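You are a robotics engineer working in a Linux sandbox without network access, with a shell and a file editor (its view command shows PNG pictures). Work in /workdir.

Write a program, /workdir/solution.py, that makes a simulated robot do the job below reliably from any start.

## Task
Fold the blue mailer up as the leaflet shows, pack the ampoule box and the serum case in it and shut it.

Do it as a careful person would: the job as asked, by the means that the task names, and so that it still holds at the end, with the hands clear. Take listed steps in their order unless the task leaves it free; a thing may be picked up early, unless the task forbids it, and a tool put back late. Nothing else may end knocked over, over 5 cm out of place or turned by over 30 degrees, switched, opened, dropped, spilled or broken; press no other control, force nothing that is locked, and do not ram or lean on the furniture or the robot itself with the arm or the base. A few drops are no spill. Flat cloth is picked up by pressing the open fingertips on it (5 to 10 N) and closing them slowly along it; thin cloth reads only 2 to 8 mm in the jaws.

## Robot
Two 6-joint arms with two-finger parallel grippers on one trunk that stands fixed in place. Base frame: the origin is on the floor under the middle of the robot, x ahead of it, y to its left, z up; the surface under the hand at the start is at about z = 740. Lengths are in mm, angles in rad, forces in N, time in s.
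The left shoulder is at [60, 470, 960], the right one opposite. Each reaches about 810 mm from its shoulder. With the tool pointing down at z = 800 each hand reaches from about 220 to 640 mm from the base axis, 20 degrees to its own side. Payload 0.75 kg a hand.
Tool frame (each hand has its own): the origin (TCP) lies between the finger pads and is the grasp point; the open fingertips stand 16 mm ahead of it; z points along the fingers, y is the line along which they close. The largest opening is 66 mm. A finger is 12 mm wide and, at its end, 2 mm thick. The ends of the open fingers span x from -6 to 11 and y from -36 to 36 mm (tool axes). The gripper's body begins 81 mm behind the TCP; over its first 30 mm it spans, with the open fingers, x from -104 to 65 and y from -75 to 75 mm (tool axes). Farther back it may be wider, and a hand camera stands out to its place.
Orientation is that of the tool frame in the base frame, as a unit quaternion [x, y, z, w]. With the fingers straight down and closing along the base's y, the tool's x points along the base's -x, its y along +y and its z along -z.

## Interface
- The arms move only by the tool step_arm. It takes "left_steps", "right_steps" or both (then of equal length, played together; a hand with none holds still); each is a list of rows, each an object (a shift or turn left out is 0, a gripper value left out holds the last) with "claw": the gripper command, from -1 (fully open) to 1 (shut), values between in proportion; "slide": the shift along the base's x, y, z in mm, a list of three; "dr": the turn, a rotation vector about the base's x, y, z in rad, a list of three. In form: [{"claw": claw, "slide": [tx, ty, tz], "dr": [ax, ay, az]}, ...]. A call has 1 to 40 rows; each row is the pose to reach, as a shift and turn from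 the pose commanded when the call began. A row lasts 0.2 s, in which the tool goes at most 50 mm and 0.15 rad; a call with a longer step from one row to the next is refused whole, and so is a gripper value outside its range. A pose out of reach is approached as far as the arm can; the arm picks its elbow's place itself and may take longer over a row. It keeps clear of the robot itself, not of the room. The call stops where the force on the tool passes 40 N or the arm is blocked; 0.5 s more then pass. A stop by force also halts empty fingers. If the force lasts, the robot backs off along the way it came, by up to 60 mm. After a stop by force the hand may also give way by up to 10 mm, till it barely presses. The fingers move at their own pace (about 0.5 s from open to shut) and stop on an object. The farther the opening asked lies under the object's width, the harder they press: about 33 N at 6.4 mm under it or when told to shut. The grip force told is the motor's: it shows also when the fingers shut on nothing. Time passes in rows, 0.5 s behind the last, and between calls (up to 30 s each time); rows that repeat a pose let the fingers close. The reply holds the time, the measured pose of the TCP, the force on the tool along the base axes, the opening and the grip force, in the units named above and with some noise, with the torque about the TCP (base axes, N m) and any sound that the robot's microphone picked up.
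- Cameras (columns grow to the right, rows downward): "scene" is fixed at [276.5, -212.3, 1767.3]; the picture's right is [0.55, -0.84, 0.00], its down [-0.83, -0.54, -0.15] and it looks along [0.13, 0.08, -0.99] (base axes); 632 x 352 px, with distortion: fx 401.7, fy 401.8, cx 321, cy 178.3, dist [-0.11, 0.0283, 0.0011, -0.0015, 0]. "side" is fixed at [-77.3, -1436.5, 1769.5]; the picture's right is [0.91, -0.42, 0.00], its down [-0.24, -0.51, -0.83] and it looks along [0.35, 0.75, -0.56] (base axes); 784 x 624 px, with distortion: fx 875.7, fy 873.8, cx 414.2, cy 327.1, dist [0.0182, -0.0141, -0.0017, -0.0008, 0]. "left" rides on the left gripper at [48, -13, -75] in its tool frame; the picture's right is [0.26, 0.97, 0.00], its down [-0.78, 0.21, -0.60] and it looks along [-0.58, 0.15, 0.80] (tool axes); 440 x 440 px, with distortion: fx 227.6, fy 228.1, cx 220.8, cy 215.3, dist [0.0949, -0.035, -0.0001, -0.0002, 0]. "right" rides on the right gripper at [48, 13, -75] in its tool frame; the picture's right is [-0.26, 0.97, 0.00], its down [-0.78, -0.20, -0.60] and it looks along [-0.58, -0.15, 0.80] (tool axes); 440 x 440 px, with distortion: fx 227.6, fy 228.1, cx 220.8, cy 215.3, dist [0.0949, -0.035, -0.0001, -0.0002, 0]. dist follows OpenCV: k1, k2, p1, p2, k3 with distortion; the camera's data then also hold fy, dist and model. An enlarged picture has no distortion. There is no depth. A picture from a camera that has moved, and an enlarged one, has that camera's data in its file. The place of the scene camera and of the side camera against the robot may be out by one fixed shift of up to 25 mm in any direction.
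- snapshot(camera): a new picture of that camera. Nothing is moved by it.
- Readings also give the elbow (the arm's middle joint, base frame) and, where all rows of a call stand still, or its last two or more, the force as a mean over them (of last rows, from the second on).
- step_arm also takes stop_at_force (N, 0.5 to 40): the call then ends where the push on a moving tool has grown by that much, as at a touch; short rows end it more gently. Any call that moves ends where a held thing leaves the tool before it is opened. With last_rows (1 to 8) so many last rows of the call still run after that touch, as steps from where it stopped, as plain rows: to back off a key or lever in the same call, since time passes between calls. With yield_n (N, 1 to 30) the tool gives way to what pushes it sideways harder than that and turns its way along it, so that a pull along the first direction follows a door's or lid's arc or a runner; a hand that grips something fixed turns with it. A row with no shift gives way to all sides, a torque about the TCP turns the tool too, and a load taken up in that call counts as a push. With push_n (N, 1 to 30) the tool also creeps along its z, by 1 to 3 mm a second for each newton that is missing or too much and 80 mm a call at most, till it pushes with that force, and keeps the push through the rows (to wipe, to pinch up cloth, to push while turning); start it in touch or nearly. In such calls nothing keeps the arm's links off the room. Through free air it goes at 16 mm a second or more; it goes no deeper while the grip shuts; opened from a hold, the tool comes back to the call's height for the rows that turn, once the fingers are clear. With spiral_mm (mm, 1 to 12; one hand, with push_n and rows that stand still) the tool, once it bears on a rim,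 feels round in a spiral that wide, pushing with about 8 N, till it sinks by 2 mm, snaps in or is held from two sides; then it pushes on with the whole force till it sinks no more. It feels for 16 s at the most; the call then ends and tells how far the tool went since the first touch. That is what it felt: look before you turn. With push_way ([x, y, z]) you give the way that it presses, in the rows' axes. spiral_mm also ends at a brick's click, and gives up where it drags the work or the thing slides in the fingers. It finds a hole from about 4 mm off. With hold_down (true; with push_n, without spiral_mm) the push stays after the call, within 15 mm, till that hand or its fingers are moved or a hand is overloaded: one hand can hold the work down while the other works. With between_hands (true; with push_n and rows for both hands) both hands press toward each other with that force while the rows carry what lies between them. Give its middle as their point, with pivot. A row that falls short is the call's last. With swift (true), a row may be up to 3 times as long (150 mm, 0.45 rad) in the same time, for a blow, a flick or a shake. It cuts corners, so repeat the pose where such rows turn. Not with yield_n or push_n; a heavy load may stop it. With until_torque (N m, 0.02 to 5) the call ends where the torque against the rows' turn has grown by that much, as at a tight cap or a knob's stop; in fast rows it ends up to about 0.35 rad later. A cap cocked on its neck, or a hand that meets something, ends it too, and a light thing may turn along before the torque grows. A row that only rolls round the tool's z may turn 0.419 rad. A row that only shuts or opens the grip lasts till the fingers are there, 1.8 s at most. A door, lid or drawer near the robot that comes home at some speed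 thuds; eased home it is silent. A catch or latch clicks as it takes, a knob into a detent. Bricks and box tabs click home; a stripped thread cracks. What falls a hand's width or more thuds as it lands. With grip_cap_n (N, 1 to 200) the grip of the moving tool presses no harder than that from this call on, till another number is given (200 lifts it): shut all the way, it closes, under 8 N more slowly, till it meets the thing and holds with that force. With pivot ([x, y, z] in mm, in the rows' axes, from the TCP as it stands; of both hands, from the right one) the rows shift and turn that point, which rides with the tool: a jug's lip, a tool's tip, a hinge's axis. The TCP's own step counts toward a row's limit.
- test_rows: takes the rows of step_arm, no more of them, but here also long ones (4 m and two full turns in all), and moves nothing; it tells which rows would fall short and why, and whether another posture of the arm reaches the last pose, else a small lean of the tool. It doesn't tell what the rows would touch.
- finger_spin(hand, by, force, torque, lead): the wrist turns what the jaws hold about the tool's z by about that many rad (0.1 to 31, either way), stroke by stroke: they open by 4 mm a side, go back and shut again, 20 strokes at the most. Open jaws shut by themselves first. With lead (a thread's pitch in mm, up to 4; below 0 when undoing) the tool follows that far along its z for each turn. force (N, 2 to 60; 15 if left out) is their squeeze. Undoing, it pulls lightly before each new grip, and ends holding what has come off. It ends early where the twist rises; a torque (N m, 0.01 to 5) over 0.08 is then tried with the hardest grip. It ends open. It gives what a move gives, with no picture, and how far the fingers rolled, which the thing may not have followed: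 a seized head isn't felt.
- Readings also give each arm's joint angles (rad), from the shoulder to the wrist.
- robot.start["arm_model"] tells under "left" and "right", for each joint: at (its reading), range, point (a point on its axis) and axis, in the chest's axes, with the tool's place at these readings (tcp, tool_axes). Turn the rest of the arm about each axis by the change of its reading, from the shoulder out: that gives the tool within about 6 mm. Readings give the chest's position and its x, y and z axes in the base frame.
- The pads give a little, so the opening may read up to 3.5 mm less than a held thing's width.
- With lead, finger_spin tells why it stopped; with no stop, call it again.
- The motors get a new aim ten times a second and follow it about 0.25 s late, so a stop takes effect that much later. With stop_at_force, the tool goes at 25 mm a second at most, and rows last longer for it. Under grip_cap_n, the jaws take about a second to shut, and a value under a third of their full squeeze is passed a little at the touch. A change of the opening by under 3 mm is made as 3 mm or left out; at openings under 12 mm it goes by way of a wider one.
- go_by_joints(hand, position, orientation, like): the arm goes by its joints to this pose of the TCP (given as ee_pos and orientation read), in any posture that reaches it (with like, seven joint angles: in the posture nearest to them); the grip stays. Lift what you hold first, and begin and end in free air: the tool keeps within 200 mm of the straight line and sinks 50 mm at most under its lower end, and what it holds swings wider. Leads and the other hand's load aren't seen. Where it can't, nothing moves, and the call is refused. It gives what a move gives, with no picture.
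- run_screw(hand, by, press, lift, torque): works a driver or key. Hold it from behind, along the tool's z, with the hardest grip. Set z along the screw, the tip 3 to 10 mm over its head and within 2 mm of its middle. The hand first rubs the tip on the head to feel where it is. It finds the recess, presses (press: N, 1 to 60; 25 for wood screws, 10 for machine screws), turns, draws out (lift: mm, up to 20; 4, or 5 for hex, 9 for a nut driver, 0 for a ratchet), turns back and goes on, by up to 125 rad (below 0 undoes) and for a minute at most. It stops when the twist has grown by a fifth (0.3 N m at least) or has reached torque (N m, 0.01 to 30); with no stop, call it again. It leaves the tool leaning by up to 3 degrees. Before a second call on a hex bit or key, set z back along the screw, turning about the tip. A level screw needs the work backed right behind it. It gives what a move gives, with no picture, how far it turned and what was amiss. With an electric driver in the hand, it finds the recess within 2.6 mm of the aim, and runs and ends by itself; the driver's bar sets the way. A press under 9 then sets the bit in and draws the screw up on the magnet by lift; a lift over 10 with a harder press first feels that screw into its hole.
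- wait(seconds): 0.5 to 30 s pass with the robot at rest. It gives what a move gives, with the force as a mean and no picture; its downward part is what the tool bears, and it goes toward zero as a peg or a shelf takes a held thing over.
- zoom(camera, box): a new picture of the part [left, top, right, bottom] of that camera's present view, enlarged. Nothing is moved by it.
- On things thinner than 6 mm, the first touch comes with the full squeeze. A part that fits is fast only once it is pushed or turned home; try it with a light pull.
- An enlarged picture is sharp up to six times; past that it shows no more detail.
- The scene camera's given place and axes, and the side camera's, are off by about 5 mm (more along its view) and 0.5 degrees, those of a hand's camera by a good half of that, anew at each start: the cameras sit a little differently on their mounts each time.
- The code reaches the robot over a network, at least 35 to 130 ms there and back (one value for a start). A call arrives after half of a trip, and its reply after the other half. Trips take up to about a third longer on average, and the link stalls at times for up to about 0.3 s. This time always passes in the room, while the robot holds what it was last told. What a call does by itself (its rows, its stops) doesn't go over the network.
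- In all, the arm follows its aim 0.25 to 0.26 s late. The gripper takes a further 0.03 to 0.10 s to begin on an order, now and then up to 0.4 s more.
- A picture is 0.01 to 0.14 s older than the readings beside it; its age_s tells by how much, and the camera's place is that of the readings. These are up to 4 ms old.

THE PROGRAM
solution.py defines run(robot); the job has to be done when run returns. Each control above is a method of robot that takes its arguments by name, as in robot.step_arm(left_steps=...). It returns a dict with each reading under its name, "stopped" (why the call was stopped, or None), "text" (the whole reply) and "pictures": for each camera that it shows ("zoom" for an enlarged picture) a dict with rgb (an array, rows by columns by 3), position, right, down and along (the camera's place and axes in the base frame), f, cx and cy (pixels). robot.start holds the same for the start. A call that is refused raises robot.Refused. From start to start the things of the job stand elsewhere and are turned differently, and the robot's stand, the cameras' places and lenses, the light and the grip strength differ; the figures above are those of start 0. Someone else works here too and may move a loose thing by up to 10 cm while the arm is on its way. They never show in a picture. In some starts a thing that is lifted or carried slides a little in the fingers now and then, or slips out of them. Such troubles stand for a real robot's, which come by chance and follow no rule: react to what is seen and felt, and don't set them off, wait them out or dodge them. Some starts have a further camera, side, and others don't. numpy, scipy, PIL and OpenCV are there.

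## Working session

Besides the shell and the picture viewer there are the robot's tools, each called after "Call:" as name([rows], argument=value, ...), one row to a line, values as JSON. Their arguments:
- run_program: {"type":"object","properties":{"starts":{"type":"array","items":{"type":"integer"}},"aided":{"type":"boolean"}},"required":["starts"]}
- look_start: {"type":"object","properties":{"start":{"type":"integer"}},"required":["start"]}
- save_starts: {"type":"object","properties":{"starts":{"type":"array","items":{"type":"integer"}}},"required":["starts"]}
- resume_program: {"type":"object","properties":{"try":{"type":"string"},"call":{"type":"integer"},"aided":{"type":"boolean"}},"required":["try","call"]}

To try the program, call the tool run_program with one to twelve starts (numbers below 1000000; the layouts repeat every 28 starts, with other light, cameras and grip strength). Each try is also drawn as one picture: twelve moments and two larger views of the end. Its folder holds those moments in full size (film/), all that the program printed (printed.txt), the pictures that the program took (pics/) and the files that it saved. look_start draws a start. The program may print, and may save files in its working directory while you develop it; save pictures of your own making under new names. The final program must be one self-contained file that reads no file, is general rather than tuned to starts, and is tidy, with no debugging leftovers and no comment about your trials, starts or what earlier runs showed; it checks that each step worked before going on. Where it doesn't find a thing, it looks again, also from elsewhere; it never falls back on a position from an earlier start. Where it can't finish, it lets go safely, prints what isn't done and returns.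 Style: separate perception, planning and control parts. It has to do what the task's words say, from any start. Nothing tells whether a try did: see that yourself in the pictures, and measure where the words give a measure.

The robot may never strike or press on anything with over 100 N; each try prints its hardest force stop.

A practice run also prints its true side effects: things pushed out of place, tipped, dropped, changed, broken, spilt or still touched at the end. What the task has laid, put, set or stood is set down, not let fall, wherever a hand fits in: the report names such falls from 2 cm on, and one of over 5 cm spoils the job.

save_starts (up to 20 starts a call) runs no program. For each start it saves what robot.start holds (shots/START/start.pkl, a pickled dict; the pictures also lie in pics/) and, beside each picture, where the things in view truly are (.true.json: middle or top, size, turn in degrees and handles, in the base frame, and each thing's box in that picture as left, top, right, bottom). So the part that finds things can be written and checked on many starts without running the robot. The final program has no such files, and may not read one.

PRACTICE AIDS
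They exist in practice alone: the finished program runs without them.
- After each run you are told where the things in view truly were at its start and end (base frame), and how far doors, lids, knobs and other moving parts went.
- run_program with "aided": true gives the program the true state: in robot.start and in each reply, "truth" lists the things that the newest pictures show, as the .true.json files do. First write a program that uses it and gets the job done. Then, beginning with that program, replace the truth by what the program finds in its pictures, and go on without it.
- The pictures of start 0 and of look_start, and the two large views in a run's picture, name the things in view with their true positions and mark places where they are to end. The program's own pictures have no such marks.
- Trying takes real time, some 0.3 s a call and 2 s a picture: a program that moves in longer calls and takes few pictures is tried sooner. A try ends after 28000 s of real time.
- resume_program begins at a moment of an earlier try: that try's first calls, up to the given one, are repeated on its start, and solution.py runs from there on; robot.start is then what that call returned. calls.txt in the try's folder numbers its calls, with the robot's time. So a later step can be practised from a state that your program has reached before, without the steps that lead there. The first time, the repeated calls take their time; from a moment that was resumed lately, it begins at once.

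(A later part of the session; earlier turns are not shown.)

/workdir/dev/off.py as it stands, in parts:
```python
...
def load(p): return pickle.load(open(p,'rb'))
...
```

```bash
cd /workdir/dev; cat see.py plan.py rig.py
```

```text
class Camera:
    def __init__(self, pic):
        self.rgb = pic['rgb']
        self.T = frame(Rot.from_matrix(np.column_stack([pic['right'], pic['down'], pic['along']])).as_matrix(), pic['position'])
        self.K = np.array([[pic['f'], 0, pic['cx']], [0, pic.get('fy', pic['f']), pic['cy']], [0, 0, 1.0]])
        self.dist = np.array(pic.get('dist', np.zeros(5)), float)

    def project(self, pts, T=None):
        return self.pixels(apply(inv(self.T if T is None else T), np.atleast_2d(pts)))

    def pixels(self, c):
        z = np.maximum(c[:, 2], 1e-3)
        x, y = c[:, 0] / z, c[:, 1] / z
        k1, k2, p1, p2, k3 = self.dist
        r2 = np.minimum(x * x + y * y, 2.2)
        g = 1 + r2 * (k1 + r2 * (k2 + r2 * k3))
        u = x * g + 2 * p1 * x * y + p2 * (r2 + 2 * x * x)
        v = y * g + p1 * (r2 + 2 * y * y) + 2 * p2 * x * y
        return np.column_stack([self.K[0, 0] * u + self.K[0, 2], self.K[1, 1] * v + self.K[1, 2]])

    def on_plane(self, px, z, T=None):
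        T = self.T if T is None else T
        n = cv2.undistortPoints(np.asarray(px, float).reshape(-1, 1, 2), self.K, self.dist).reshape(-1, 2)
        d = np.column_stack([n, np.ones(len(n))]) @ T[:3, :3].T
        return T[:3, 3] + d * ((z - T[2, 3]) / np.minimum(d[:, 2], -1e-3))[:, None]


def sample(image, px):
    px = np.asarray(px, np.float32)
    return cv2.remap(image, px[..., 0], px[..., 1], cv2.INTER_LINEAR, borderMode=cv2.BORDER_CONSTANT, borderValue=np.nan)


def blueness(rgb):
    return np.log((rgb[..., 2] + 8) / (rgb[..., 0] + 8))


def table_colour(cam):
    """The bare table's colour in a picture that shows the flat blank on it."""
    px = np.mgrid[2:cam.rgb.shape[1]:3, 2:cam.rgb.shape[0]:3].reshape(2, -1).T
    at, rgb = cam.on_plane(px, TABLE_Z), cam.rgb[px[:, 1], px[:, 0]].astype(float)
    rgb = rgb[(np.abs(at[:, 0] - 420) < 200) & (np.abs(at[:, 1] + 100) < 420)]
    rgb = rgb[rgb.max(1) > 0.5 * np.percentile(rgb.max(1), 90)]
    return np.median(rgb[blueness(rgb) < np.percentile(blueness(rgb), 97) - 0.3], axis=0)


class View:
    """A picture, balanced so that the table is grey, and prepared for finding the borders of blue faces."""

    def __init__(self, name, cam, grey, joints=None):
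        self.name, self.cam, self.joints = name, cam, joints
        self.rgb = cv2.GaussianBlur(cam.rgb.astype(np.float32), (0, 0), 0.7) * (160 / grey).astype(np.float32)
        self.blue = blueness(self.rgb)
        dark = ((self.rgb.max(2) < 85) & (self.blue < 0.27)).astype(np.uint8)
        self.robot = cv2.dilate(cv2.morphologyEx(dark, cv2.MORPH_OPEN, np.ones((7, 7))), np.ones((5, 5))).astype(np.float32)

    def borders(self, mailer, T, only=None):
        """Visible border points of the model seen from T: panel numbers, flat points, pixels, normals out of the blue."""
        cam, pick = self.cam, slice(None) if only is None else np.isin(EDGE_PANEL, [NAMES.index(n) for n in only])
        frames = inv(T) @ np.array(list(mailer.frames().values()))
        panel, flat = EDGE_PANEL[pick], EDGE_POINT[pick]
        at = np.einsum('nij,nj->ni', frames[panel, :3, :3], flat) + frames[panel, :3, 3]
        along = np.einsum('nij,nj->ni', frames[panel, :3, :3], EDGE_TANGENT[pick])
        px = cam.pixels(at)
        size = np.array(cam.rgb.shape[1::-1])
        keep = (at[:, 2] > 20) & (np.hypot(at[:, 0], at[:, 1]) < 1.4 * at[:, 2]) & (px > 3).all(1) & (px < size - 4).all(1)
        panel, flat, at, along, px = panel[keep], flat[keep], at[keep], along[keep], px[keep]
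        across = np.cross(at, along)
        across /= np.linalg.norm(across, axis=1, keepdims=True)
        normal = cam.pixels(at + along * 0.2) - px
        normal = normal[:, ::-1] * [1, -1] / (np.linalg.norm(normal, axis=1, keepdims=True) + 1e-9)
        normal *= np.sign(((cam.pixels(at + across * 0.2) - px) * normal).sum(1))[:, None]
        pixel = np.maximum(at[:, 2] / cam.K[0, 0], 0.3)[:, None]
        kind, depth = mailer.cast(T[:3, 3], np.vstack([at + across * pixel * k for k in (-2.0, -0.7, 0.7, 2.0)]) @ T[:3, :3].T)
        blue, depth = kind.reshape(4, -1) == BLUE, depth.reshape(4, -1)
        near = np.minimum(depth[1], depth[2]) > 1 - 6 / np.linalg.norm(at, axis=1)
        keep = (blue[0] == blue[1]) & (blue[2] == blue[3]) & (blue[1] != blue[2]) & near
        normal *= np.where(blue[1], 1, -1)[:, None]
        return panel[keep], flat[keep], px[keep], normal[keep]

    def match(self, px, normal, reach):
        """How far along each normal the blue ends, whether such an end is seen, and whether the point is in plain view."""
        if not len(px):
            return np.zeros(0), np.zeros(0, bool), np.zeros(0, bool)
        s = np.arange(-reach - 3, reach + 3.1, 0.5)
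        at = px[:, None] + normal[:, None] * s[None, :, None]
        blue, robot = sample(self.blue, at), sample(self.robot, at)
        fall = np.nan_to_num(blue[:, :-6] - blue[:, 6:])
        fall[(blue[:, :-6] < 0.3) | (blue[:, 6:] > 0.38) | ~(robot[:, 6:] < 0.5)] = 0
        i = np.clip(np.argmax(fall * (1 - 0.4 * (s[3:-3] / (reach + 1)) ** 2), axis=1), 3, fall.shape[1] - 4)
        rows = np.arange(len(px))[:, None]
        window = i[:, None] + 3 + np.arange(-5, 6)
        step = np.maximum(np.nan_to_num(blue[rows, window[:, :-1]] - blue[rows, window[:, 1:]]), 0) ** 2
        where = (step * (s[window[:, :-1]] + 0.25)).sum(1) / (step.sum(1) + 1e-9)
        return where, fall[rows[:, 0], i] > 0.18, robot[:, len(s) // 2] < 0.5


def fit_borders(views, state, spread, reaches):
    """Parameters x with state(x) = (mailer, camera poses) that lay the model's borders on the pictures' borders.

    Returns x, its covariance, and for each view and panel the counts of border points in plain view and of those that fit."""
    def relative(x):
        mailer, poses = state(x)
        return np.array([inv(T) for T in poses])[:, None] @ np.array(list(mailer.frames().values()))

    x, spread = np.zeros(len(spread)), np.asarray(spread, float)
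    for reach in reaches:
        (mailer, poses), frames = state(x), relative(x)
        slopes = np.array([(relative(x + d * 1e-3) - frames) / 1e-3 for d in np.diag(spread)])
        counts, r, J = np.zeros((len(views), len(NAMES), 2)), [], []
        for k, (view, T) in enumerate(zip(views, poses)):
            panel, flat, px, normal = view.borders(mailer, T)
            where, seen, plain = view.match(px, normal, reach)
            np.add.at(counts[k], panel, np.column_stack([plain, seen & (np.abs(where) < 1.8)]))
            panel, flat = panel[seen], np.column_stack([flat[seen], np.ones(seen.sum())])
            at = np.einsum('nij,nj->ni', frames[k, panel, :3], flat)
            lever = np.column_stack([((view.cam.pixels(at + d * 0.01) - px[seen]) * normal[seen]).sum(1) / 0.01 for d in np.eye(3)])
            r.append(-where[seen])
            J.append(np.einsum('ni,pnij,nj->np', lever, slopes[:, k, panel, :3], flat))
        r, J, z, dz = np.concatenate(r), np.vstack(J), x / spread, np.zeros(len(x))
        for soft in np.geomspace(reach / 2, max(0.7, reach / 8), 5):
            w = 0.5 / (1 + ((r + J @ dz) / soft) ** 2) ** 2 / max(1.0, soft) ** 2
            H = J.T @ (J * w[:, None]) + np.eye(len(x))
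            dz = -np.linalg.solve(H, J.T @ (w * r) + z)
        x = (z + dz) * spread
    return x, np.linalg.inv(H) * np.outer(spread, spread), counts


class Sight:
    """What is known from the pictures: the mailer, and the errors of the arms' joints and of the cameras' mounts."""
    OFFSET = [0.02, 0.01, 0.01, 0.05, 0.05, 0.05]
    MOUNT = {'left': [2, 2, 4, 0.005, 0.005, 0.005], 'right': [2, 2, 4, 0.005, 0.005, 0.005], 'scene': [15, 15, 18, 0.01, 0.01, 0.01]}
    JITTER = np.array([0.5, 0.5, 0.5, 0.002, 0.002, 0.002])

    def __init__(self):
        self.mailer = None
        self.offset = {h: np.zeros(6) for h in HANDS}
        self.mount = {name: np.zeros(6) for name in self.MOUNT}

    def eye(self, view, offset=None, mount=None):
        """Where the camera truly stood."""
        T = view.cam.T @ nudge((mount or self.mount)[view.name])
        if view.name not in HANDS:
            return T
        arm = ARMS[view.name]
        return arm.forward(view.joints + (offset or self.offset)[view.name]) @ inv(arm.forward(view.joints)) @ T

    def calibrate(self, views, reaches):
        def split(x):
            offset = {h: self.offset[h] + x[3 + 6 * i:9 + 6 * i] for i, h in enumerate(HANDS)}
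            mount = {n: self.mount[n] + x[15 + 6 * i:21 + 6 * i] for i, n in enumerate(self.MOUNT)}
            return self.mailer.moved(x), offset, mount

        def state(x):
            mailer, offset, mount = split(x)
            return mailer, [self.eye(v, offset, mount) for v in views]

        spread = np.concatenate([[15, 15, 0.03], self.OFFSET, self.OFFSET, *self.MOUNT.values()])
        x, _, counts = fit_borders(views, state, spread, reaches)
        self.mailer, self.offset, self.mount = split(x)
        return counts.sum(1)

    def refine(self, views, mailer, slack, loose, reaches):
        """Fits the mailer's place (slack in mm) and its creases (loose: how many degrees each may be off)."""
        eyes, n = [self.eye(v) for v in views], 3 + len(loose)

        def state(x):
            folded = mailer.moved(x).folded({name: mailer.angles[name] + d for name, d in zip(loose, x[3:])})
            return folded, [T @ nudge(x[n + 6 * k:]) for k, T in enumerate(eyes)]

        spread = np.concatenate([[slack, slack, slack / 120], list(loose.values()), np.tile(self.JITTER, len(views))])
        x, cov, counts = fit_borders(views, state, spread, reaches)
        return state(x)[0], dict(zip(['x', 'y', 'yaw', *loose], np.sqrt(np.diag(cov)))), dict(zip(NAMES, counts.sum(0)))

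    def score(self, views, mailer, only=None, reach=3):
        """Border points that are seen where the model has them, less those that are missed."""
        total = 0.0
        for view in views:
            _, _, px, normal = view.borders(mailer, self.eye(view), only)
            where, seen, plain = view.match(px, normal, reach)
            total += (seen * (1.6 - (where / (reach + 1)) ** 2) - 0.6 * (plain | seen)).sum()
        return total


def shell(near, far, pitch=11.0):
    """Points on the sides and ends of a tapered block between two rectangles (x0, x1, y0, y1, z)."""
    near, far, out = np.array(near, float), np.array(far, float), []
    layers = math.ceil(abs(near[4] - far[4]) / pitch) + 1
    for k, t in enumerate(np.linspace(0, 1, layers)):
        x0, x1, y0, y1, z = near + t * (far - near)
        xs, ys = (np.linspace(a, b, math.ceil(abs(b - a) / pitch) + 1) for a, b in ((x0, x1), (y0, y1)))
        out += [(x, y, z) for x in xs for y in ys if k in (0, layers - 1) or x in (x0, x1) or y in (y0, y1)]
    return np.array(out)


FINGER = np.vstack([shell((-3, 8, 0, 2, 16), (-23, 25, 5, 26, -32), 7.0), shell((-26, 27, 6, 26, -39), (-31, 31, 7, 26, -52)), shell((-31, 31, 7, 26, -62), (-25, 25, 7, 26, -80))])
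BODY = np.vstack([shell((-25, 25, -75, 75, -81), (-25, 25, -75, 75, -111)), shell((-104, -25, -25, 25, -81), (-104, -25, -25, 25, -135)),
                  shell((25, 65, -25, 25, -72), (25, 65, -25, 25, -100)), shell((-35, 35, -35, 35, -111), (-35, 35, -35, 35, -220), 16.0)])


def hull(opening):
    finger = FINGER + [0, opening / 2, 0]
    return np.vstack([finger, finger * [1, -1, 1], BODY])


def posture(h, T, near):
    """The joint angles for a pose that lie nearest to the given ones, or None."""
    found = [q for q in ARMS[h].solutions(T) if ARMS[h].margin(q) > 0.08]
    return min(found, key=lambda q: np.abs(q - near).sum()) if found else None


def ease(h, poses, near):
    """How freely the arm follows the poses: 1 or more where it stays clear of its full stretch, joint limits and straight wrist."""
    arm, first = ARMS[h], posture(h, poses[0], near)
    path = None if first is None else arm.follow(first, poses)
    if path is None:
        return -1.0
    return min(min((arm.upper + arm.fore - np.linalg.norm(arm.links(q)[1] - arm.shoulder)) / 20, arm.margin(q) / 0.15, abs(q[4]) / 0.4) for q in path)


def joint_line(a, b, step=0.07):
    n = max(1, math.ceil(np.max(np.abs(b - a) * [1, 1, 1, 0.6, 0.6, 0.55]) / step))
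    return a + (b - a) * (np.arange(1, n + 1) / n)[:, None]


def survey_postures(h, mailer, start, count=8):
    """Postures, as unlike each other as may be, in which the hand's camera looks at the flat blank."""
    arm, found = ARMS[h], []
    for X, Y, heading, tilt, roll in itertools.product((20, 130), (-20, 70), range(0, 360, 60), (10, 40), range(0, 360, 45)):
        R = rot(UP, rad(heading)) @ rot([0, 1, 0], rad(tilt)) @ DOWN_R @ rot(UP, rad(roll))
        along = R @ [-0.58, 0.15 * SIDE[h], 0.8]
        T = frame(R, apply(mailer.T, [-SIDE[h] * X, Y, 0]) + along / along[2] * 190 - R @ [48, -13 * SIDE[h], -75])
        if along[2] < -0.78 and T[2, 3] > TABLE_Z + 90 and 290 < T[0, 3] < 500:
            found += [q for q in arm.solutions(T) if arm.margin(q) > 0.2 and q[4] > 0.45 and abs(q[3]) < 1.3 and abs(q[5]) < 2.4]
    found, chosen = np.array(found), [start]
    for _ in range(count):
        chosen.append(found[np.argmax(np.min([np.linalg.norm((found - q) * [2, 1, 1, 1.5, 1.5, 0.6], axis=1) for q in chosen], axis=0))])
    return sorted(chosen[1:], key=lambda q: q[5] * np.sign(chosen[1][5] - start[5]))


class Unreachable(Exception):
    pass


def line(A, B, step=30.0, turn=0.12):
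    d, a = gap(A, B)
    n = max(1, math.ceil(d / step), math.ceil(a / turn))
    return [blend(A, B, (i + 1) / n) for i in range(n)]


def polyline(A, poses, step=30.0, turn=0.12):
    out = []
    for B in poses:
        out += line(A, B, step, turn)
        A = B
    return out


class Rig:
    """Both arms, moved in true coordinates.  aim: joint readings wanted; cmd: pose commanded, which leads the aim by sag and friction."""
    FRICTION = np.array([2.5, 18.0, 9.0, 4.0, 4.0, 4.0]) / 1000
    STIFFNESS = np.array([130.0, 250.0, 300.0, 50.0, 80.0, 10.0])
    SAG = np.array([0.0, -22.0, -3.0, 0.0, 0.0, 0.0]) / 1000

    def __init__(self, robot):
        self.robot = robot
        self.now = robot.start
        self.sight = Sight()
        self.cmd = {h: self.read_pose(h) for h in HANDS}
        self.aim = {h: self.read_joints(h) for h in HANDS}
        self.bias = {h: self.SAG.copy() for h in HANDS}
        self.way = {h: np.zeros(6) for h in HANDS}
        self.grey = {}

    def read_pose(self, h):
        return frame(Rot.from_quat(self.now[h + '_orientation']).as_matrix(), self.now[h + '_ee_pos'])

    def read_joints(self, h):
        return np.delete(np.array(self.now[h + '_joint angles']), 2)

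    def joints(self, h):
        return self.aim[h] + self.sight.offset[h]

    def pose(self, h):
        return ARMS[h].forward(self.read_joints(h) + self.sight.offset[h])

    def target(self, h):
        return ARMS[h].forward(self.joints(h))

    def force(self, h):
        return np.array(self.now.get(h + '_mean force', self.now[h + '_wrist_force']))

    def joint_rows(self, h, path, claw=None):
        """Rows (readings aimed at, friction state, pose to command, claw) that take the arm along a path of true joint angles."""
        out, last, way = [], self.aim[h], self.way[h]
        for i, q in enumerate(path - self.sight.offset[h]):
            way = np.clip(way + (q - last) / 0.002, -1, 1)
            out.append((q, way, ARMS[h].forward(q + self.bias[h] + way * self.FRICTION), claw[i] if isinstance(claw, list) else claw))
            last = q
        return out

    def rows(self, h, poses, claw=None, push=None):
        """Rows along the poses; push is the force (one, or one for each pose) that the fingertips are to exert there."""
        path = ARMS[h].follow(self.joints(h), poses)
        if path is None or min(ARMS[h].margin(q) for q in path) < 0.01:
            raise Unreachable('%s hand' % h)
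        if push is not None:
            path = path + [ARMS[h].torques(q, F) / self.STIFFNESS for q, F in zip(path, np.broadcast_to(push, (len(path), 3)))]
        return self.joint_rows(h, path, claw)

    def play(self, plans, **opts):
        n = max(len(p) for p in plans.values())
        plans = {h: p + [p[-1]] * (n - len(p)) for h, p in plans.items()}
        last, fine = dict(self.cmd), {h: [] for h in plans}
        for i in range(n):
            parts = max(len(line(last[h], p[i][2], 49.0, 0.148)) for h, p in plans.items())
            for h, p in plans.items():
                fine[h] += [(p[i][0], p[i][1], blend(last[h], p[i][2], (k + 1) / parts), p[i][3]) for k in range(parts)]
                last[h] = p[i][2]
        for i in range(0, len(next(iter(fine.values()))), 40):
            args = {}
            for h, p in fine.items():
                args[h + '_steps'] = [dict(slide=(T[:3, 3] - self.cmd[h][:3, 3]).tolist(), dr=rotvec(T[:3, :3] @ self.cmd[h][:3, :3].T).tolist(), **({} if claw is None else {'claw': float(claw)})) for _, _, T, claw in p[i:i + 40]]
            self.now = self.robot.step_arm(**args, **opts)
            for h, p in fine.items():
                self.aim[h], self.way[h], self.cmd[h], _ = p[i:i + 40][-1]
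            if self.now['stopped']:
                for h in fine:
                    self.aim[h], self.cmd[h] = self.read_joints(h), self.read_pose(h)
                return self.now['stopped']

    def plan(self, h, poses, step=30.0, turn=0.12, claw=None):
        return self.rows(h, polyline(self.target(h), poses if isinstance(poses, list) else [poses], step, turn), claw)

    def move(self, h, poses, step=30.0, turn=0.12, claw=None, hold=0, **opts):
        p = self.plan(h, poses, step, turn, claw)
        return self.play({h: p + [p[-1]] * hold}, **opts)

    def learn(self, h, gain=0.7):
        """After a move through free air: take what is left of the joint error into the bias."""
        self.bias[h] = np.clip(self.bias[h] + gain * (self.aim[h] - self.read_joints(h)), -0.06, 0.06)

    def jump(self, h, q):
        """Goes by the joints to the true joint angles q."""
        q = q - self.sight.offset[h]
        T = ARMS[h].forward(q)
        self.now = self.robot.go_by_joints(hand=h, position=T[:3, 3].tolist(), orientation=Rot.from_matrix(T[:3, :3]).as_quat().tolist(),
                                           like=np.insert(q, 2, 0.0).tolist())
        self.cmd[h], self.aim[h] = T, self.read_joints(h)

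    def view(self, name, around=None):
        """A new picture; for the scene camera, enlarged around the given points."""
        if around is None:
            cam = Camera(self.robot.snapshot(camera=name)['pictures'][name])
        else:
            cam = self.zoom(name, around)
        if name not in self.grey:
            self.grey[name] = table_colour(cam)
        return View(name, cam, self.grey[name], self.read_joints(name) if name in HANDS else None)

    def zoom(self, name, pts):
        cam = self.fixed[name]
        px = cam.project(pts)
        H, W = cam.rgb.shape[:2]
        lo, hi = px.min(0), px.max(0)
        box = [int(max(0, lo[0])), int(max(0, lo[1])), int(min(W, hi[0] + 1)), int(min(H, hi[1] + 1))]
        return Camera(self.robot.zoom(camera=name, box=box)['pictures']['zoom'])
```

```bash
cd /workdir/dev; cat dbg.py mk.py dry.py last.sh e11.py
```

```text
import pickle, base64, sys, traceback
np.set_printoptions(precision=1, suppress=True, linewidth=200)
TRUTH = {}
FILM = []
CALLS = []
MARKS = {}
class Spy:
    def __init__(self, robot):
        self._r = robot; self.start = robot.start; self.Refused = robot.Refused
        self.n = RESUME['n'] if RESUME else 0
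    def __getattr__(self, name):
        def call(**k):
            self.n += 1
            r = getattr(self._r, name)(**k)
            for t in r.get('truth', []): TRUTH[t['name'].replace('blue mailer ', '')] = t
            return r
        return call
def make_rig(robot):
    rig = Rig(robot)
    rig.fixed = {k: Camera(robot.start['pictures'][k] if k in robot.start['pictures'] else robot.snapshot(camera=k)['pictures'][k]) for k in ('scene', 'side')}
    for t in robot.start.get('truth', []): TRUTH[t['name'].replace('blue mailer ', '')] = t
    if RESUME:
        d = pickle.loads(RESUME['rig']); rig.sight.offset, rig.sight.mount = d.pop('offset'), d.pop('mount'); rig.sight.mailer = Mailer(*d.pop('mailer'))
        rig.__dict__.update(d)
    return rig
def mark(rig, tag, **extra):
    rig.now = rig.robot.wait(seconds=0.5)
    MARKS[tag] = dict(n=rig.robot.n, rig=pickle.dumps(dict({k: v for k, v in rig.__dict__.items() if k not in ('robot', 'now', 'sight', 'fixed')}, offset=rig.sight.offset, mount=rig.sight.mount, mailer=(rig.sight.mailer.T, rig.sight.mailer.angles))), extra=extra)
    dump('marks', MARKS); print('MARK', tag, rig.robot.n)
def true_frame(rig):
    t = TRUTH['blue mailer']
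    return frame(rot(UP, rad(t['yaw'])), [t['centre'][0], t['centre'][1], 740.0])
def short(n):
    return ''.join(w[0] for w in n.split()).upper()
def state(rig, tag='', snap=True):
    th = {}
    for cam in (('scene', 'side', 'right') if snap else ()):
        th.update({t['name'].replace('blue mailer ', ''): t for t in rig.robot.snapshot(camera=cam).get('truth', [])})
    if not snap: th = {t['name'].replace('blue mailer ', ''): t for t in rig.now.get('truth', [])}
    s = ' '.join('%s=%d' % (short(n), round(t['now'])) for n, t in sorted(th.items()) if 'now' in t and abs(t['now']) >= 1)
    m = th.get('blue mailer')
    rig.th = {n: t['now'] for n, t in th.items() if 'now' in t}
    print('[%s] t=%.0f' % (tag, rig.now['time']), (m['centre'], m['yaw'], m['tilt']) if m else '', s)
def arm(rig, h, tag=''):
    T = rig.pose(h)
    print('  %s %s p' % (tag, h), T[:3, 3], 'err', T[:3, 3] - rig.target(h)[:3, 3], 'rot', np.degrees(rotvec(T[:3, :3] @ rig.target(h)[:3, :3].T)), 'F', rig.force(h), 'op', rig.now[h + '_opening'], rig.now['stopped'] or '', extra(rig.now))
def extra(r):
    keep = [l for l in r['text'].split('\n') if not any(l.startswith(k) for k in ('time', 'left_', 'right_', 'chest', 'left joints', 'right joints'))]
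    return ' | '.join(keep)
def dump(name, obj):
    pickle.dump(obj, open(name + '.pkl', 'wb'))
def camdict(c):
    return dict(rgb=c.rgb, T=c.T, K=c.K, dist=c.dist)
def run(robot):
    f = open('log.txt', 'w'); old = sys.stdout; sys.stdout = f
    try:
        main(Spy(robot))
    except Exception:
        traceback.print_exc(file=f); print('EXC', traceback.format_exc()[-300:], file=old)
    finally:
        sys.stdout = old; f.close()
def at_tip(tip, R, opening=0.0, finger=0):
    return frame(R, np.asarray(tip, float) - R @ [2.5, finger * (opening / 2 + 1), 16])
def tip_of(T, opening=0.0, finger=0):
    return apply(T, [2.5, finger * (opening / 2 + 1), 16])
def lean(d, a):
    return -UP * math.cos(rad(a)) + unit(d) * math.sin(rad(a))
def film(rgb, tag):
    im = cv2.resize(np.ascontiguousarray(rgb[:, :, ::-1]), (int(320 * rgb.shape[1] / rgb.shape[0]), 320), interpolation=cv2.INTER_AREA)
    x = max(0, (im.shape[1] - 400) // 2); im = np.ascontiguousarray(im[:, x:x + 400]); im = np.pad(im, ((0, 0), (0, 400 - im.shape[1]), (0, 0)))
    cv2.putText(im, tag, (5, 20), 0, 0.6, (0, 255, 255), 2); FILM.append(im)
    ims = FILM + [0 * im] * (-len(FILM) % 4)
    cv2.imwrite('sheet.png', np.vstack([np.hstack(ims[i:i + 4]) for i in range(0, len(ims), 4)]))
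def look(rig, p, w=200, tag='', cam='side'):
    if cam in HANDS:
        z = rig.view(cam).cam
    else:
        c = rig.fixed[cam]
        z = rig.zoom(cam, [p + c.T[:3, 0] * w * a * 0.8 * c.rgb.shape[1] / c.rgb.shape[0] + c.T[:3, 1] * w * b * 0.8 for a in (-1, 1) for b in (-1, 1)])
    film(z.rgb, tag)
    return z

def rep(rig, h, tag='', y=0):
    M = rig.sight.mailer.T
    print(' ', tag, h[0], 'tip', apply(inv(M) @ rig.pose(h), [2.5, y, 16]), 'aim', apply(inv(M) @ rig.target(h), [2.5, y, 16]), 'F', M[:3,:3].T @ rig.force(h), 'q %.2f %.2f %.2f' % tuple(rig.joints(h)[3:]), 'op', rig.now[h + '_opening'], rig.now['stopped'] or '', extra(rig.now))
def setup(rig):
    S = rig.sight
    state(rig); S.mailer = Mailer(true_frame(rig))
    park = {h: posture(h, frame(DOWN_R, [330, SIDE[h] * 430, 1020]), np.array([0, 0, 1.5, 0, 1.3, 0])) for h in HANDS}
    for h in HANDS: rig.jump(h, park[h])
    views = [rig.view('scene', apply(S.mailer.T, [[x, y, 0] for x in (-240, 240) for y in (-130, 300)]))]
    E = []
    for h in HANDS:
        for q in survey_postures(h, S.mailer, park[h]):
            rig.play({h: rig.joint_rows(h, joint_line(rig.joints(h), q))}); E.append((rig.read_joints(h) - rig.aim[h]) * 1000); rig.learn(h, 0.3)
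            views.append(rig.view(h))
        rig.play({h: rig.joint_rows(h, joint_line(rig.joints(h), park[h]))})
    print('joint err', np.mean(E, 0), np.std(E, 0))
    c = S.calibrate(views, [36, 28, 20, 14, 10, 6, 4, 3, 3])
    print((c[:, 1] / c[:, 0]).min(), S.mailer.T[:2, 3], {h: S.offset[h] * 1000 for h in HANDS}, {n: v[:3] for n, v in S.mount.items()})
def tool(rig, tip, d, y, side=0):
    R = axes(d, y)
    return rig.sight.mailer.T @ frame(R, np.asarray(tip, float) - R @ [2.5, side, 16])
def dirn(az, tilt):
    """fingers pointing to azimuth az (mailer frame), tilted from straight down"""
    return np.array([math.cos(rad(az)) * math.sin(rad(tilt)), math.sin(rad(az)) * math.sin(rad(tilt)), -math.cos(rad(tilt))])
def goto(rig, h, T, claw=None):
    q = posture(h, T, rig.joints(h) * [1, 1, 1, 0.5, 1, 0.5])
    if q is None: raise Unreachable(h)
    rig.play({h: rig.joint_rows(h, joint_line(rig.joints(h), q), claw)}); rig.learn(h, 0.5)
NEAR = np.array([0, 0, 1.5, 0, 1.0, 0])
def hold(rig, h, X, Y, az=None, tilts=(5, 12, 20, 28, 36), F=14, roll=0, also=()):
    az = (30 if h == 'left' else 150) if az is None else az
    C = [tool(rig, [X, Y, 3 + 6 * math.sin(rad(t))], dirn(az, t), rot(dirn(az, t), rad(roll)) @ [math.cos(rad(az + 90)), math.sin(rad(az + 90)), 0]) for t in tilts]
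    T = max(C, key=lambda T: min(1, ease(h, [T] + [D @ T for D in also], NEAR)))
    goto(rig, h, shifted(T, -T[:3, 2] * 90), claw=1)
    rig.move(h, shifted(T, 12 * UP), 20); rig.learn(h)
    rig.play({h: rig.rows(h, [shifted(T, 6 * UP), T, T, T, T], push=np.outer([0, 0, 0.3, 0.7, 1], -UP * F))}); rep(rig, h, 'hold')
    return T
def release(rig, h, back=90):
    T = rig.pose(h)
    rig.move(h, [shifted(T, 10 * UP), shifted(T, 10 * UP - back * T[:3, 2])], 20)
def see(rig, tag, p=(60, 40, 30), w=170, cam='side'):
    look(rig, apply(rig.sight.mailer.T, p), w, tag, cam); state(rig, tag)
def around(m):
    F = m.frames(); P = np.vstack([apply(F[n], np.column_stack([p.rings[0], np.zeros(len(p.rings[0]))])) for n, p in PANELS.items()])
    return np.vstack([P + d for d in ([20, 20, 0], [-20, -20, 0], [20, -20, 0], [-20, 20, 0])])
def track(rig, slack=5, loose={}, cams=('scene',), truth=True):
    S = rig.sight
    m = S.mailer.folded({n.replace(' wall top', ' top').replace(' wall', '').replace('lid wing', 'wing').replace(' flap', ''): a for n, a in rig.th.items()}) if truth else S.mailer
    views = [rig.view(c, around(m) if c == 'scene' else None) for c in cams]
    S.mailer, sd, cnt = S.refine(views, m, slack, loose, [20, 12, 6, 4, 3] if slack > 4 else [8, 4, 3])
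    print('   track', S.mailer.T[:2, 3], 'yaw %.1f' % deg(math.atan2(S.mailer.T[1, 0], S.mailer.T[0, 0])), sum(cnt.values()), {short(n): (round(S.mailer.angles[n]), round(sd[n], 1)) for n in loose})
def slide(rig, x, y, yaw=-90, X=135, F=12):
    M0 = rig.sight.mailer.T; M1 = frame(rot(UP, rad(yaw)), [x, y, 740]); T = {}
    for h in HANDS:
        T[h] = hold(rig, h, -SIDE[h] * X, -10, F=F, also=[M1 @ inv(M0)])
    path = line(M0, M1, 10, 0.05)
    rig.play({h: rig.rows(h, [M @ inv(M0) @ T[h] for M in path], push=-UP * F) for h in HANDS})
    rig.sight.mailer = Mailer(M1, rig.sight.mailer.angles)
    for h in HANDS: rep(rig, h, 'slid')
    for h in HANDS: release(rig, h)
def park(rig, h):
    goto(rig, h, frame(DOWN_R, [330, SIDE[h] * 380, 940]))
#!/usr/bin/env python3
"""mk.py exp.py [run mark] : assemble solution.py for development"""
import sys,pickle,glob,py_compile
files=open('/workdir/dev/parts.txt').read().split()
src=''.join(open('/workdir/dev/'+f).read() for f in files)
res=None
if len(sys.argv)>2:
    d=glob.glob('/workdir/runs/%03d_*'%int(sys.argv[2]))[0]
    res=pickle.load(open(d+'/marks.pkl','rb'))[sys.argv[3]]
    print('try',d.split('/')[-1],'call',res['n'])
src+='\nimport pickle\nRESUME = pickle.loads(%r)\n'%pickle.dumps(res)
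src+=open('/workdir/dev/dbg.py').read()+open('/workdir/dev/'+sys.argv[1]).read()
open('/workdir/solution.py','w').write(src); py_compile.compile('/workdir/solution.py',doraise=True); print('ok')
"""kinematic dry run of solution.py (needs a RESUME blob): reach, singularities, clearances"""
from scipy.spatial import cKDTree
exec(open('/workdir/solution.py').read())
class Fake:
    start = pickle.load(open('/workdir/shots/0/start.pkl', 'rb')); Refused = KeyError
    def wait(self, **k): return RIG.now
OPEN = {h: 66 for h in HANDS}; LOG = []
def sync(self):
    self.now = dict(self.now, stopped=None, text='')
    for h in HANDS: self.now[h + '_joint angles'] = np.insert(self.aim[h], 2, 0); self.now[h + '_opening'] = OPEN[h]
def play(self, plans, **opts):
    n = max(len(p) for p in plans.values()); low = near = sing = marg = reach = stand = 999; step = 0
    for i in range(n):
        for h, p in plans.items():
            r = p[min(i, len(p) - 1)]; step = max(step, np.abs(r[0] - self.aim[h]).max()); self.aim[h], self.way[h], self.cmd[h] = r[:3]
            if r[3] is not None: OPEN[h] = 33 * (1 - r[3])
            sing = min(sing, abs(self.joints(h)[4])); marg = min(marg, ARMS[h].margin(self.joints(h))); reach = min(reach, 606 - np.linalg.norm(ARMS[h].links(self.joints(h))[1] - ARMS[h].shoulder))
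        H = {h: apply(self.target(h), hull(OPEN[h])) for h in HANDS}
        for h in plans:
            low = min(low, apply(self.target(h), BODY)[:, 2].min() - 740); stand = min(stand, np.maximum(H[h][:, 0] - 185, H[h][:, 2] - 835).min())
        near = min(near, cKDTree(H['left']).query(H['right'])[0].min())
    sync(self)
    bad = ['%s %.2f' % (k, v) for k, v, lim in (('body z', low, 15), ('hands', near, 35), ('q4', sing, 0.25), ('limit', marg, 0.1), ('reach', reach, 12), ('stand', stand, 15), ('-step', -step, -0.2)) if v < lim]
    if bad: print('   !!', list(plans), 'line', [f.lineno for f in traceback.extract_stack()[-4:-1] if f.filename == '<string>'], bad)
def jump(self, h, q): self.aim[h] = q - self.sight.offset[h]; sync(self)
Rig.play, Rig.jump = play, jump
_make = make_rig
def make_rig(robot):
    global RIG
    RIG = _make(robot); sync(RIG); return RIG
def nop(*a, **k): pass
see = state = look = dump = mark = track = nop
def rep(rig, h, tag='', y=0): print('  ', tag, h[0], 'q', np.round(rig.joints(h), 2).tolist())
main(Fake())
#!/bin/bash
cd /workdir; d=$(ls -d runs/* | tail -1); echo $d; cat $d/log.txt; if [ -f $d/sheet.png ]; then cp $d/sheet.png tmp/a.png; else python3 -c "
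import cv2,numpy as np; cv2.imwrite('tmp/a.png',np.zeros((8,8,3),np.uint8))"; fi; true

def edge_lift(rig, h, hinge, out, r, top=45, tilt=25, F=5, step=5, down=4):
    hinge, out = np.array(hinge, float), np.array(out, float)
    MR = rig.sight.mailer.T[:3, :3]
    d = -out * math.sin(rad(tilt)) - UP * math.cos(rad(tilt))
    radial = lambda a: out * math.cos(rad(a)) + UP * math.sin(rad(a))
    P = lambda a, r, dz=0: tool(rig, hinge + radial(a) * r + UP * dz, d, -out, -33)
    goto(rig, h, P(0, r + 25, 70), claw=-1)
    rig.move(h, P(0, r + 6, 10), 15); rig.learn(h)
    rig.play({h: rig.rows(h, [P(0, r + 3, 4), P(0, r + 2, 0), P(0, r + 2, -1.5), P(0, r + 2, -1.5)], push=np.outer([0, 0, .5, 1], -UP * down))}); rep(rig, h, 'down', -33)
    rig.play({h: rig.rows(h, [P(0, r + 1, -1.5), P(0, r, -1.5), P(0, r, -1.5), P(0, r, -1.5)], push=np.outer([0.3, 0.7, 1, 1], -MR @ out * F) - np.outer([.7, .4, .3, .2], UP * down))}); rep(rig, h, 'in', -33)
    for A in (np.arange(0, 16, step), np.arange(15, top + 1, step)):
        rig.play({h: rig.rows(h, [P(a, r) for a in A], push=[-MR @ radial(a) * F for a in A])}); rep(rig, h, 'up', -33)
        print('   want', hinge + radial(A[-1]) * r); state(rig)
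    rig.move(h, P(top, r + 25), 8); state(rig, 'rest')
    return P

def main(robot):
    rig = make_rig(robot); S = rig.sight
    h = 'right'
    edge_lift(rig, h, [89.8, 85, 1.5], [1, 0, 0], 56, tilt=10)
    edge_lift(rig, h, [89.8, -85, 1.5], [1, 0, 0], 56, tilt=25, F=7)
    edge_lift(rig, h, [161, 0, 1.5], [1, 0, 0], 60.5, tilt=5, F=7)
    mark(rig, 'lifted')
```

View /workdir/start0/pics/000_side.png

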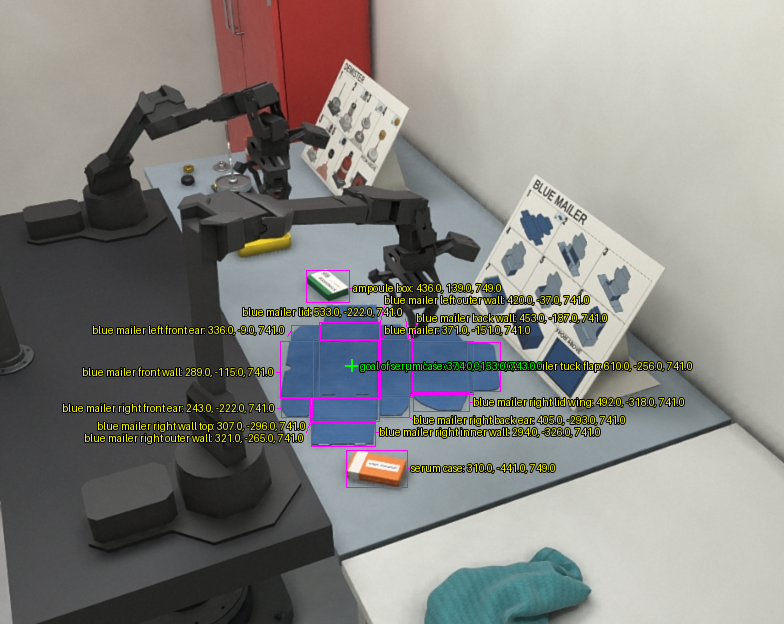

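```bash
cd /workdir; ls tmp | head -80; ls runs; python3 -c "
import json
d=json.load(open('shots/0/pics/000_scene.true.json')) if __import__('os').path.exists('shots/0/pics/000_scene.true.json') else None
print(json.dumps(d)[:3500])"; ls shots/0 shots/0/pics
```

```text
a.png
all.png
fit15_0.pkl
fit15_3.pkl
fit15_9.pkl
fit8.pkl
leaf.png
002_start0
003_start0
004_start0
005_start0
006_start0
007_start0
008_start9
009_start9
010_start9
011_start9
012_start9
013_start9
014_start9
015_start0
015_start3
015_start9
016_start1
017_start1
018_start1
019_start1
{"time_s": 0.0, "things": [{"name": "blue mailer", "centre": [371.0, -151.0, 741.0], "size": [186.0, 118.0, 3.0], "yaw": -114.0, "tilt": 0, "foot_top_z": [740.0, 743.0], "box": [280, 152, 360, 238]}, {"name": "ampoule box", "centre": [436.0, 139.0, 749.0], "size": [95.0, 52.0, 18.0], "yaw": 101.0, "tilt": 0, "foot_top_z": [740.0, 758.0], "box": [219, 97, 255, 130]}, {"name": "blue mailer inside", "top": [374.0, -153.0, 743.0], "size": [142.0, 91.0], "yaw": -114.0}, {"name": "serum case", "centre": [310.0, -441.0, 749.0], "size": [91.0, 51.0, 18.0], "yaw": 141.0, "tilt": 0, "foot_top_z": [740.0, 758.0], "box": [384, 265, 426, 294]}, {"name": "blue mailer right back ear", "centre": [405.0, -293.0, 741.0], "handles": [[393.0, -310.0, 741.0]], "moves": "turns", "axis": [-0.92, 0.4, 0.0], "pivot": [417.0, -270.0, 741.0], "now": 0.0, "shut_open": [90.0, 0.0], "box": [360, 199, 385, 227]}, {"name": "blue mailer right lid wing", "centre": [492.0, -318.0, 741.0], "handles": [[495.0, -343.0, 741.0]], "moves": "turns", "axis": [-0.92, 0.4, 0.0], "pivot": [499.0, -297.0, 741.0], "now": 0.0, "shut_open": [90.0, 0.0], "box": [378, 172, 416, 201]}, {"name": "blue mailer right inner wall", "centre": [294.0, -326.0, 741.0], "handles": [[285.0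, -347.0, 741.0]], "moves": "turns", "axis": [-0.92, 0.4, 0.0], "pivot": [306.0, -299.0, 741.0], "now": 0.0, "shut_open": [90.0, 0.0], "box": [337, 235, 387, 279]}, {"name": "blue mailer right wall top", "centre": [307.0, -296.0, 741.0], "moves": "turns", "axis": [-0.92, 0.4, 0.0], "pivot": [309.0, -293.0, 741.0], "now": 0.0, "shut_open": [90.0, 0.0], "box": [335, 233, 373, 260]}, {"name": "blue mailer right outer wall", "centre": [321.0, -265.0, 741.0], "moves": "turns", "axis": [-0.92, 0.4, 0.0], "pivot": [333.0, -237.0, 741.0], "now": -0.0, "shut_open": [90.0, 0.0], "box": [321, 212, 374, 259]}, {"name": "blue mailer back wall", "centre": [453.0, -187.0, 741.0], "moves": "turns", "axis": [-0.4, -0.92, 0.0], "pivot": [425.0, -175.0, 741.0], "now": -0.0, "shut_open": [90.0, 0.0], "box": [320, 140, 379, 211]}, {"name": "blue mailer lid", "centre": [533.0, -222.0, 741.0], "moves": "turns", "axis": [-0.4, -0.92, 0.0], "pivot": [481.0, -199.0, 741.0], "now": -0.0, "shut_open": [90.0, 0.0], "box": [341, 119, 413, 195]}, {"name": "blue mailer left front ear", "centre": [336.0, -9.0, 741.0], "handles": [[348.0, 8.0, 741.0]], "moves": "turns", "axis": [0.92, -0.4, 0.0], "pivot": [324.0, -33.0, 741.0], "now": -0.0, "shut_open": [90.0, 0.0], "box": [257, 161, 280, 190]}, {"name": "blue mailer right front ear", "centre": [243.0, -222.0, 741.0], "handles": [[239.0, -243.0, 741.0]], "moves": "turns", "axis": [-0.92, 0.4, 0.0], "pivot": [252.0, -197.0, 741.0], "now": -0.0, "shut_open": [90.0, 0.0], "box": [301, 238, 330, 265]}, {"name": "blue mailer front wall", "centre": [289.0, -115.0, 741.0], "moves": "turns", "axis": [0.4, 0.92, 0.0], "pivot": [316.0, -128.0, 741.0], "now": 0.0, "shut_open": [90.0, 0.0], "box": [260, 177, 320, 250]}, {"name": "blue mailer tuck flap", "centre": [610.0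, -256.0, 741.0], "handles": [[628.0, -263.0, 741.0]], "moves": "turns", "axis": [-0.4, -0.92, 0.0], "pivot": [586.0, -245.0, 741.0], "now": -0.0, "shut_open": [90.0, 0.0], "box": [379, 113, 426, 169]}, {"name": "blue mailer left outer wall", "centre": [420.0, -37.0, 741.0], "moves": "turns", "axis": [0.92, -0.4, 0.0], "pivot": [408.0, -66.0, 741.0], "now": -0.0, "shut_open": [90.0, 0.0], "box": [267, 132, 318, 177]}]}
shots/0:
pics
start.pkl

shots/0/pics:
000_left.json
000_left.png
000_left.true.json
000_right.json
000_right.png
000_right.true.json
000_scene.json
000_scene.png
000_scene.true.json
000_side.json
000_side.png
000_side.true.json
```

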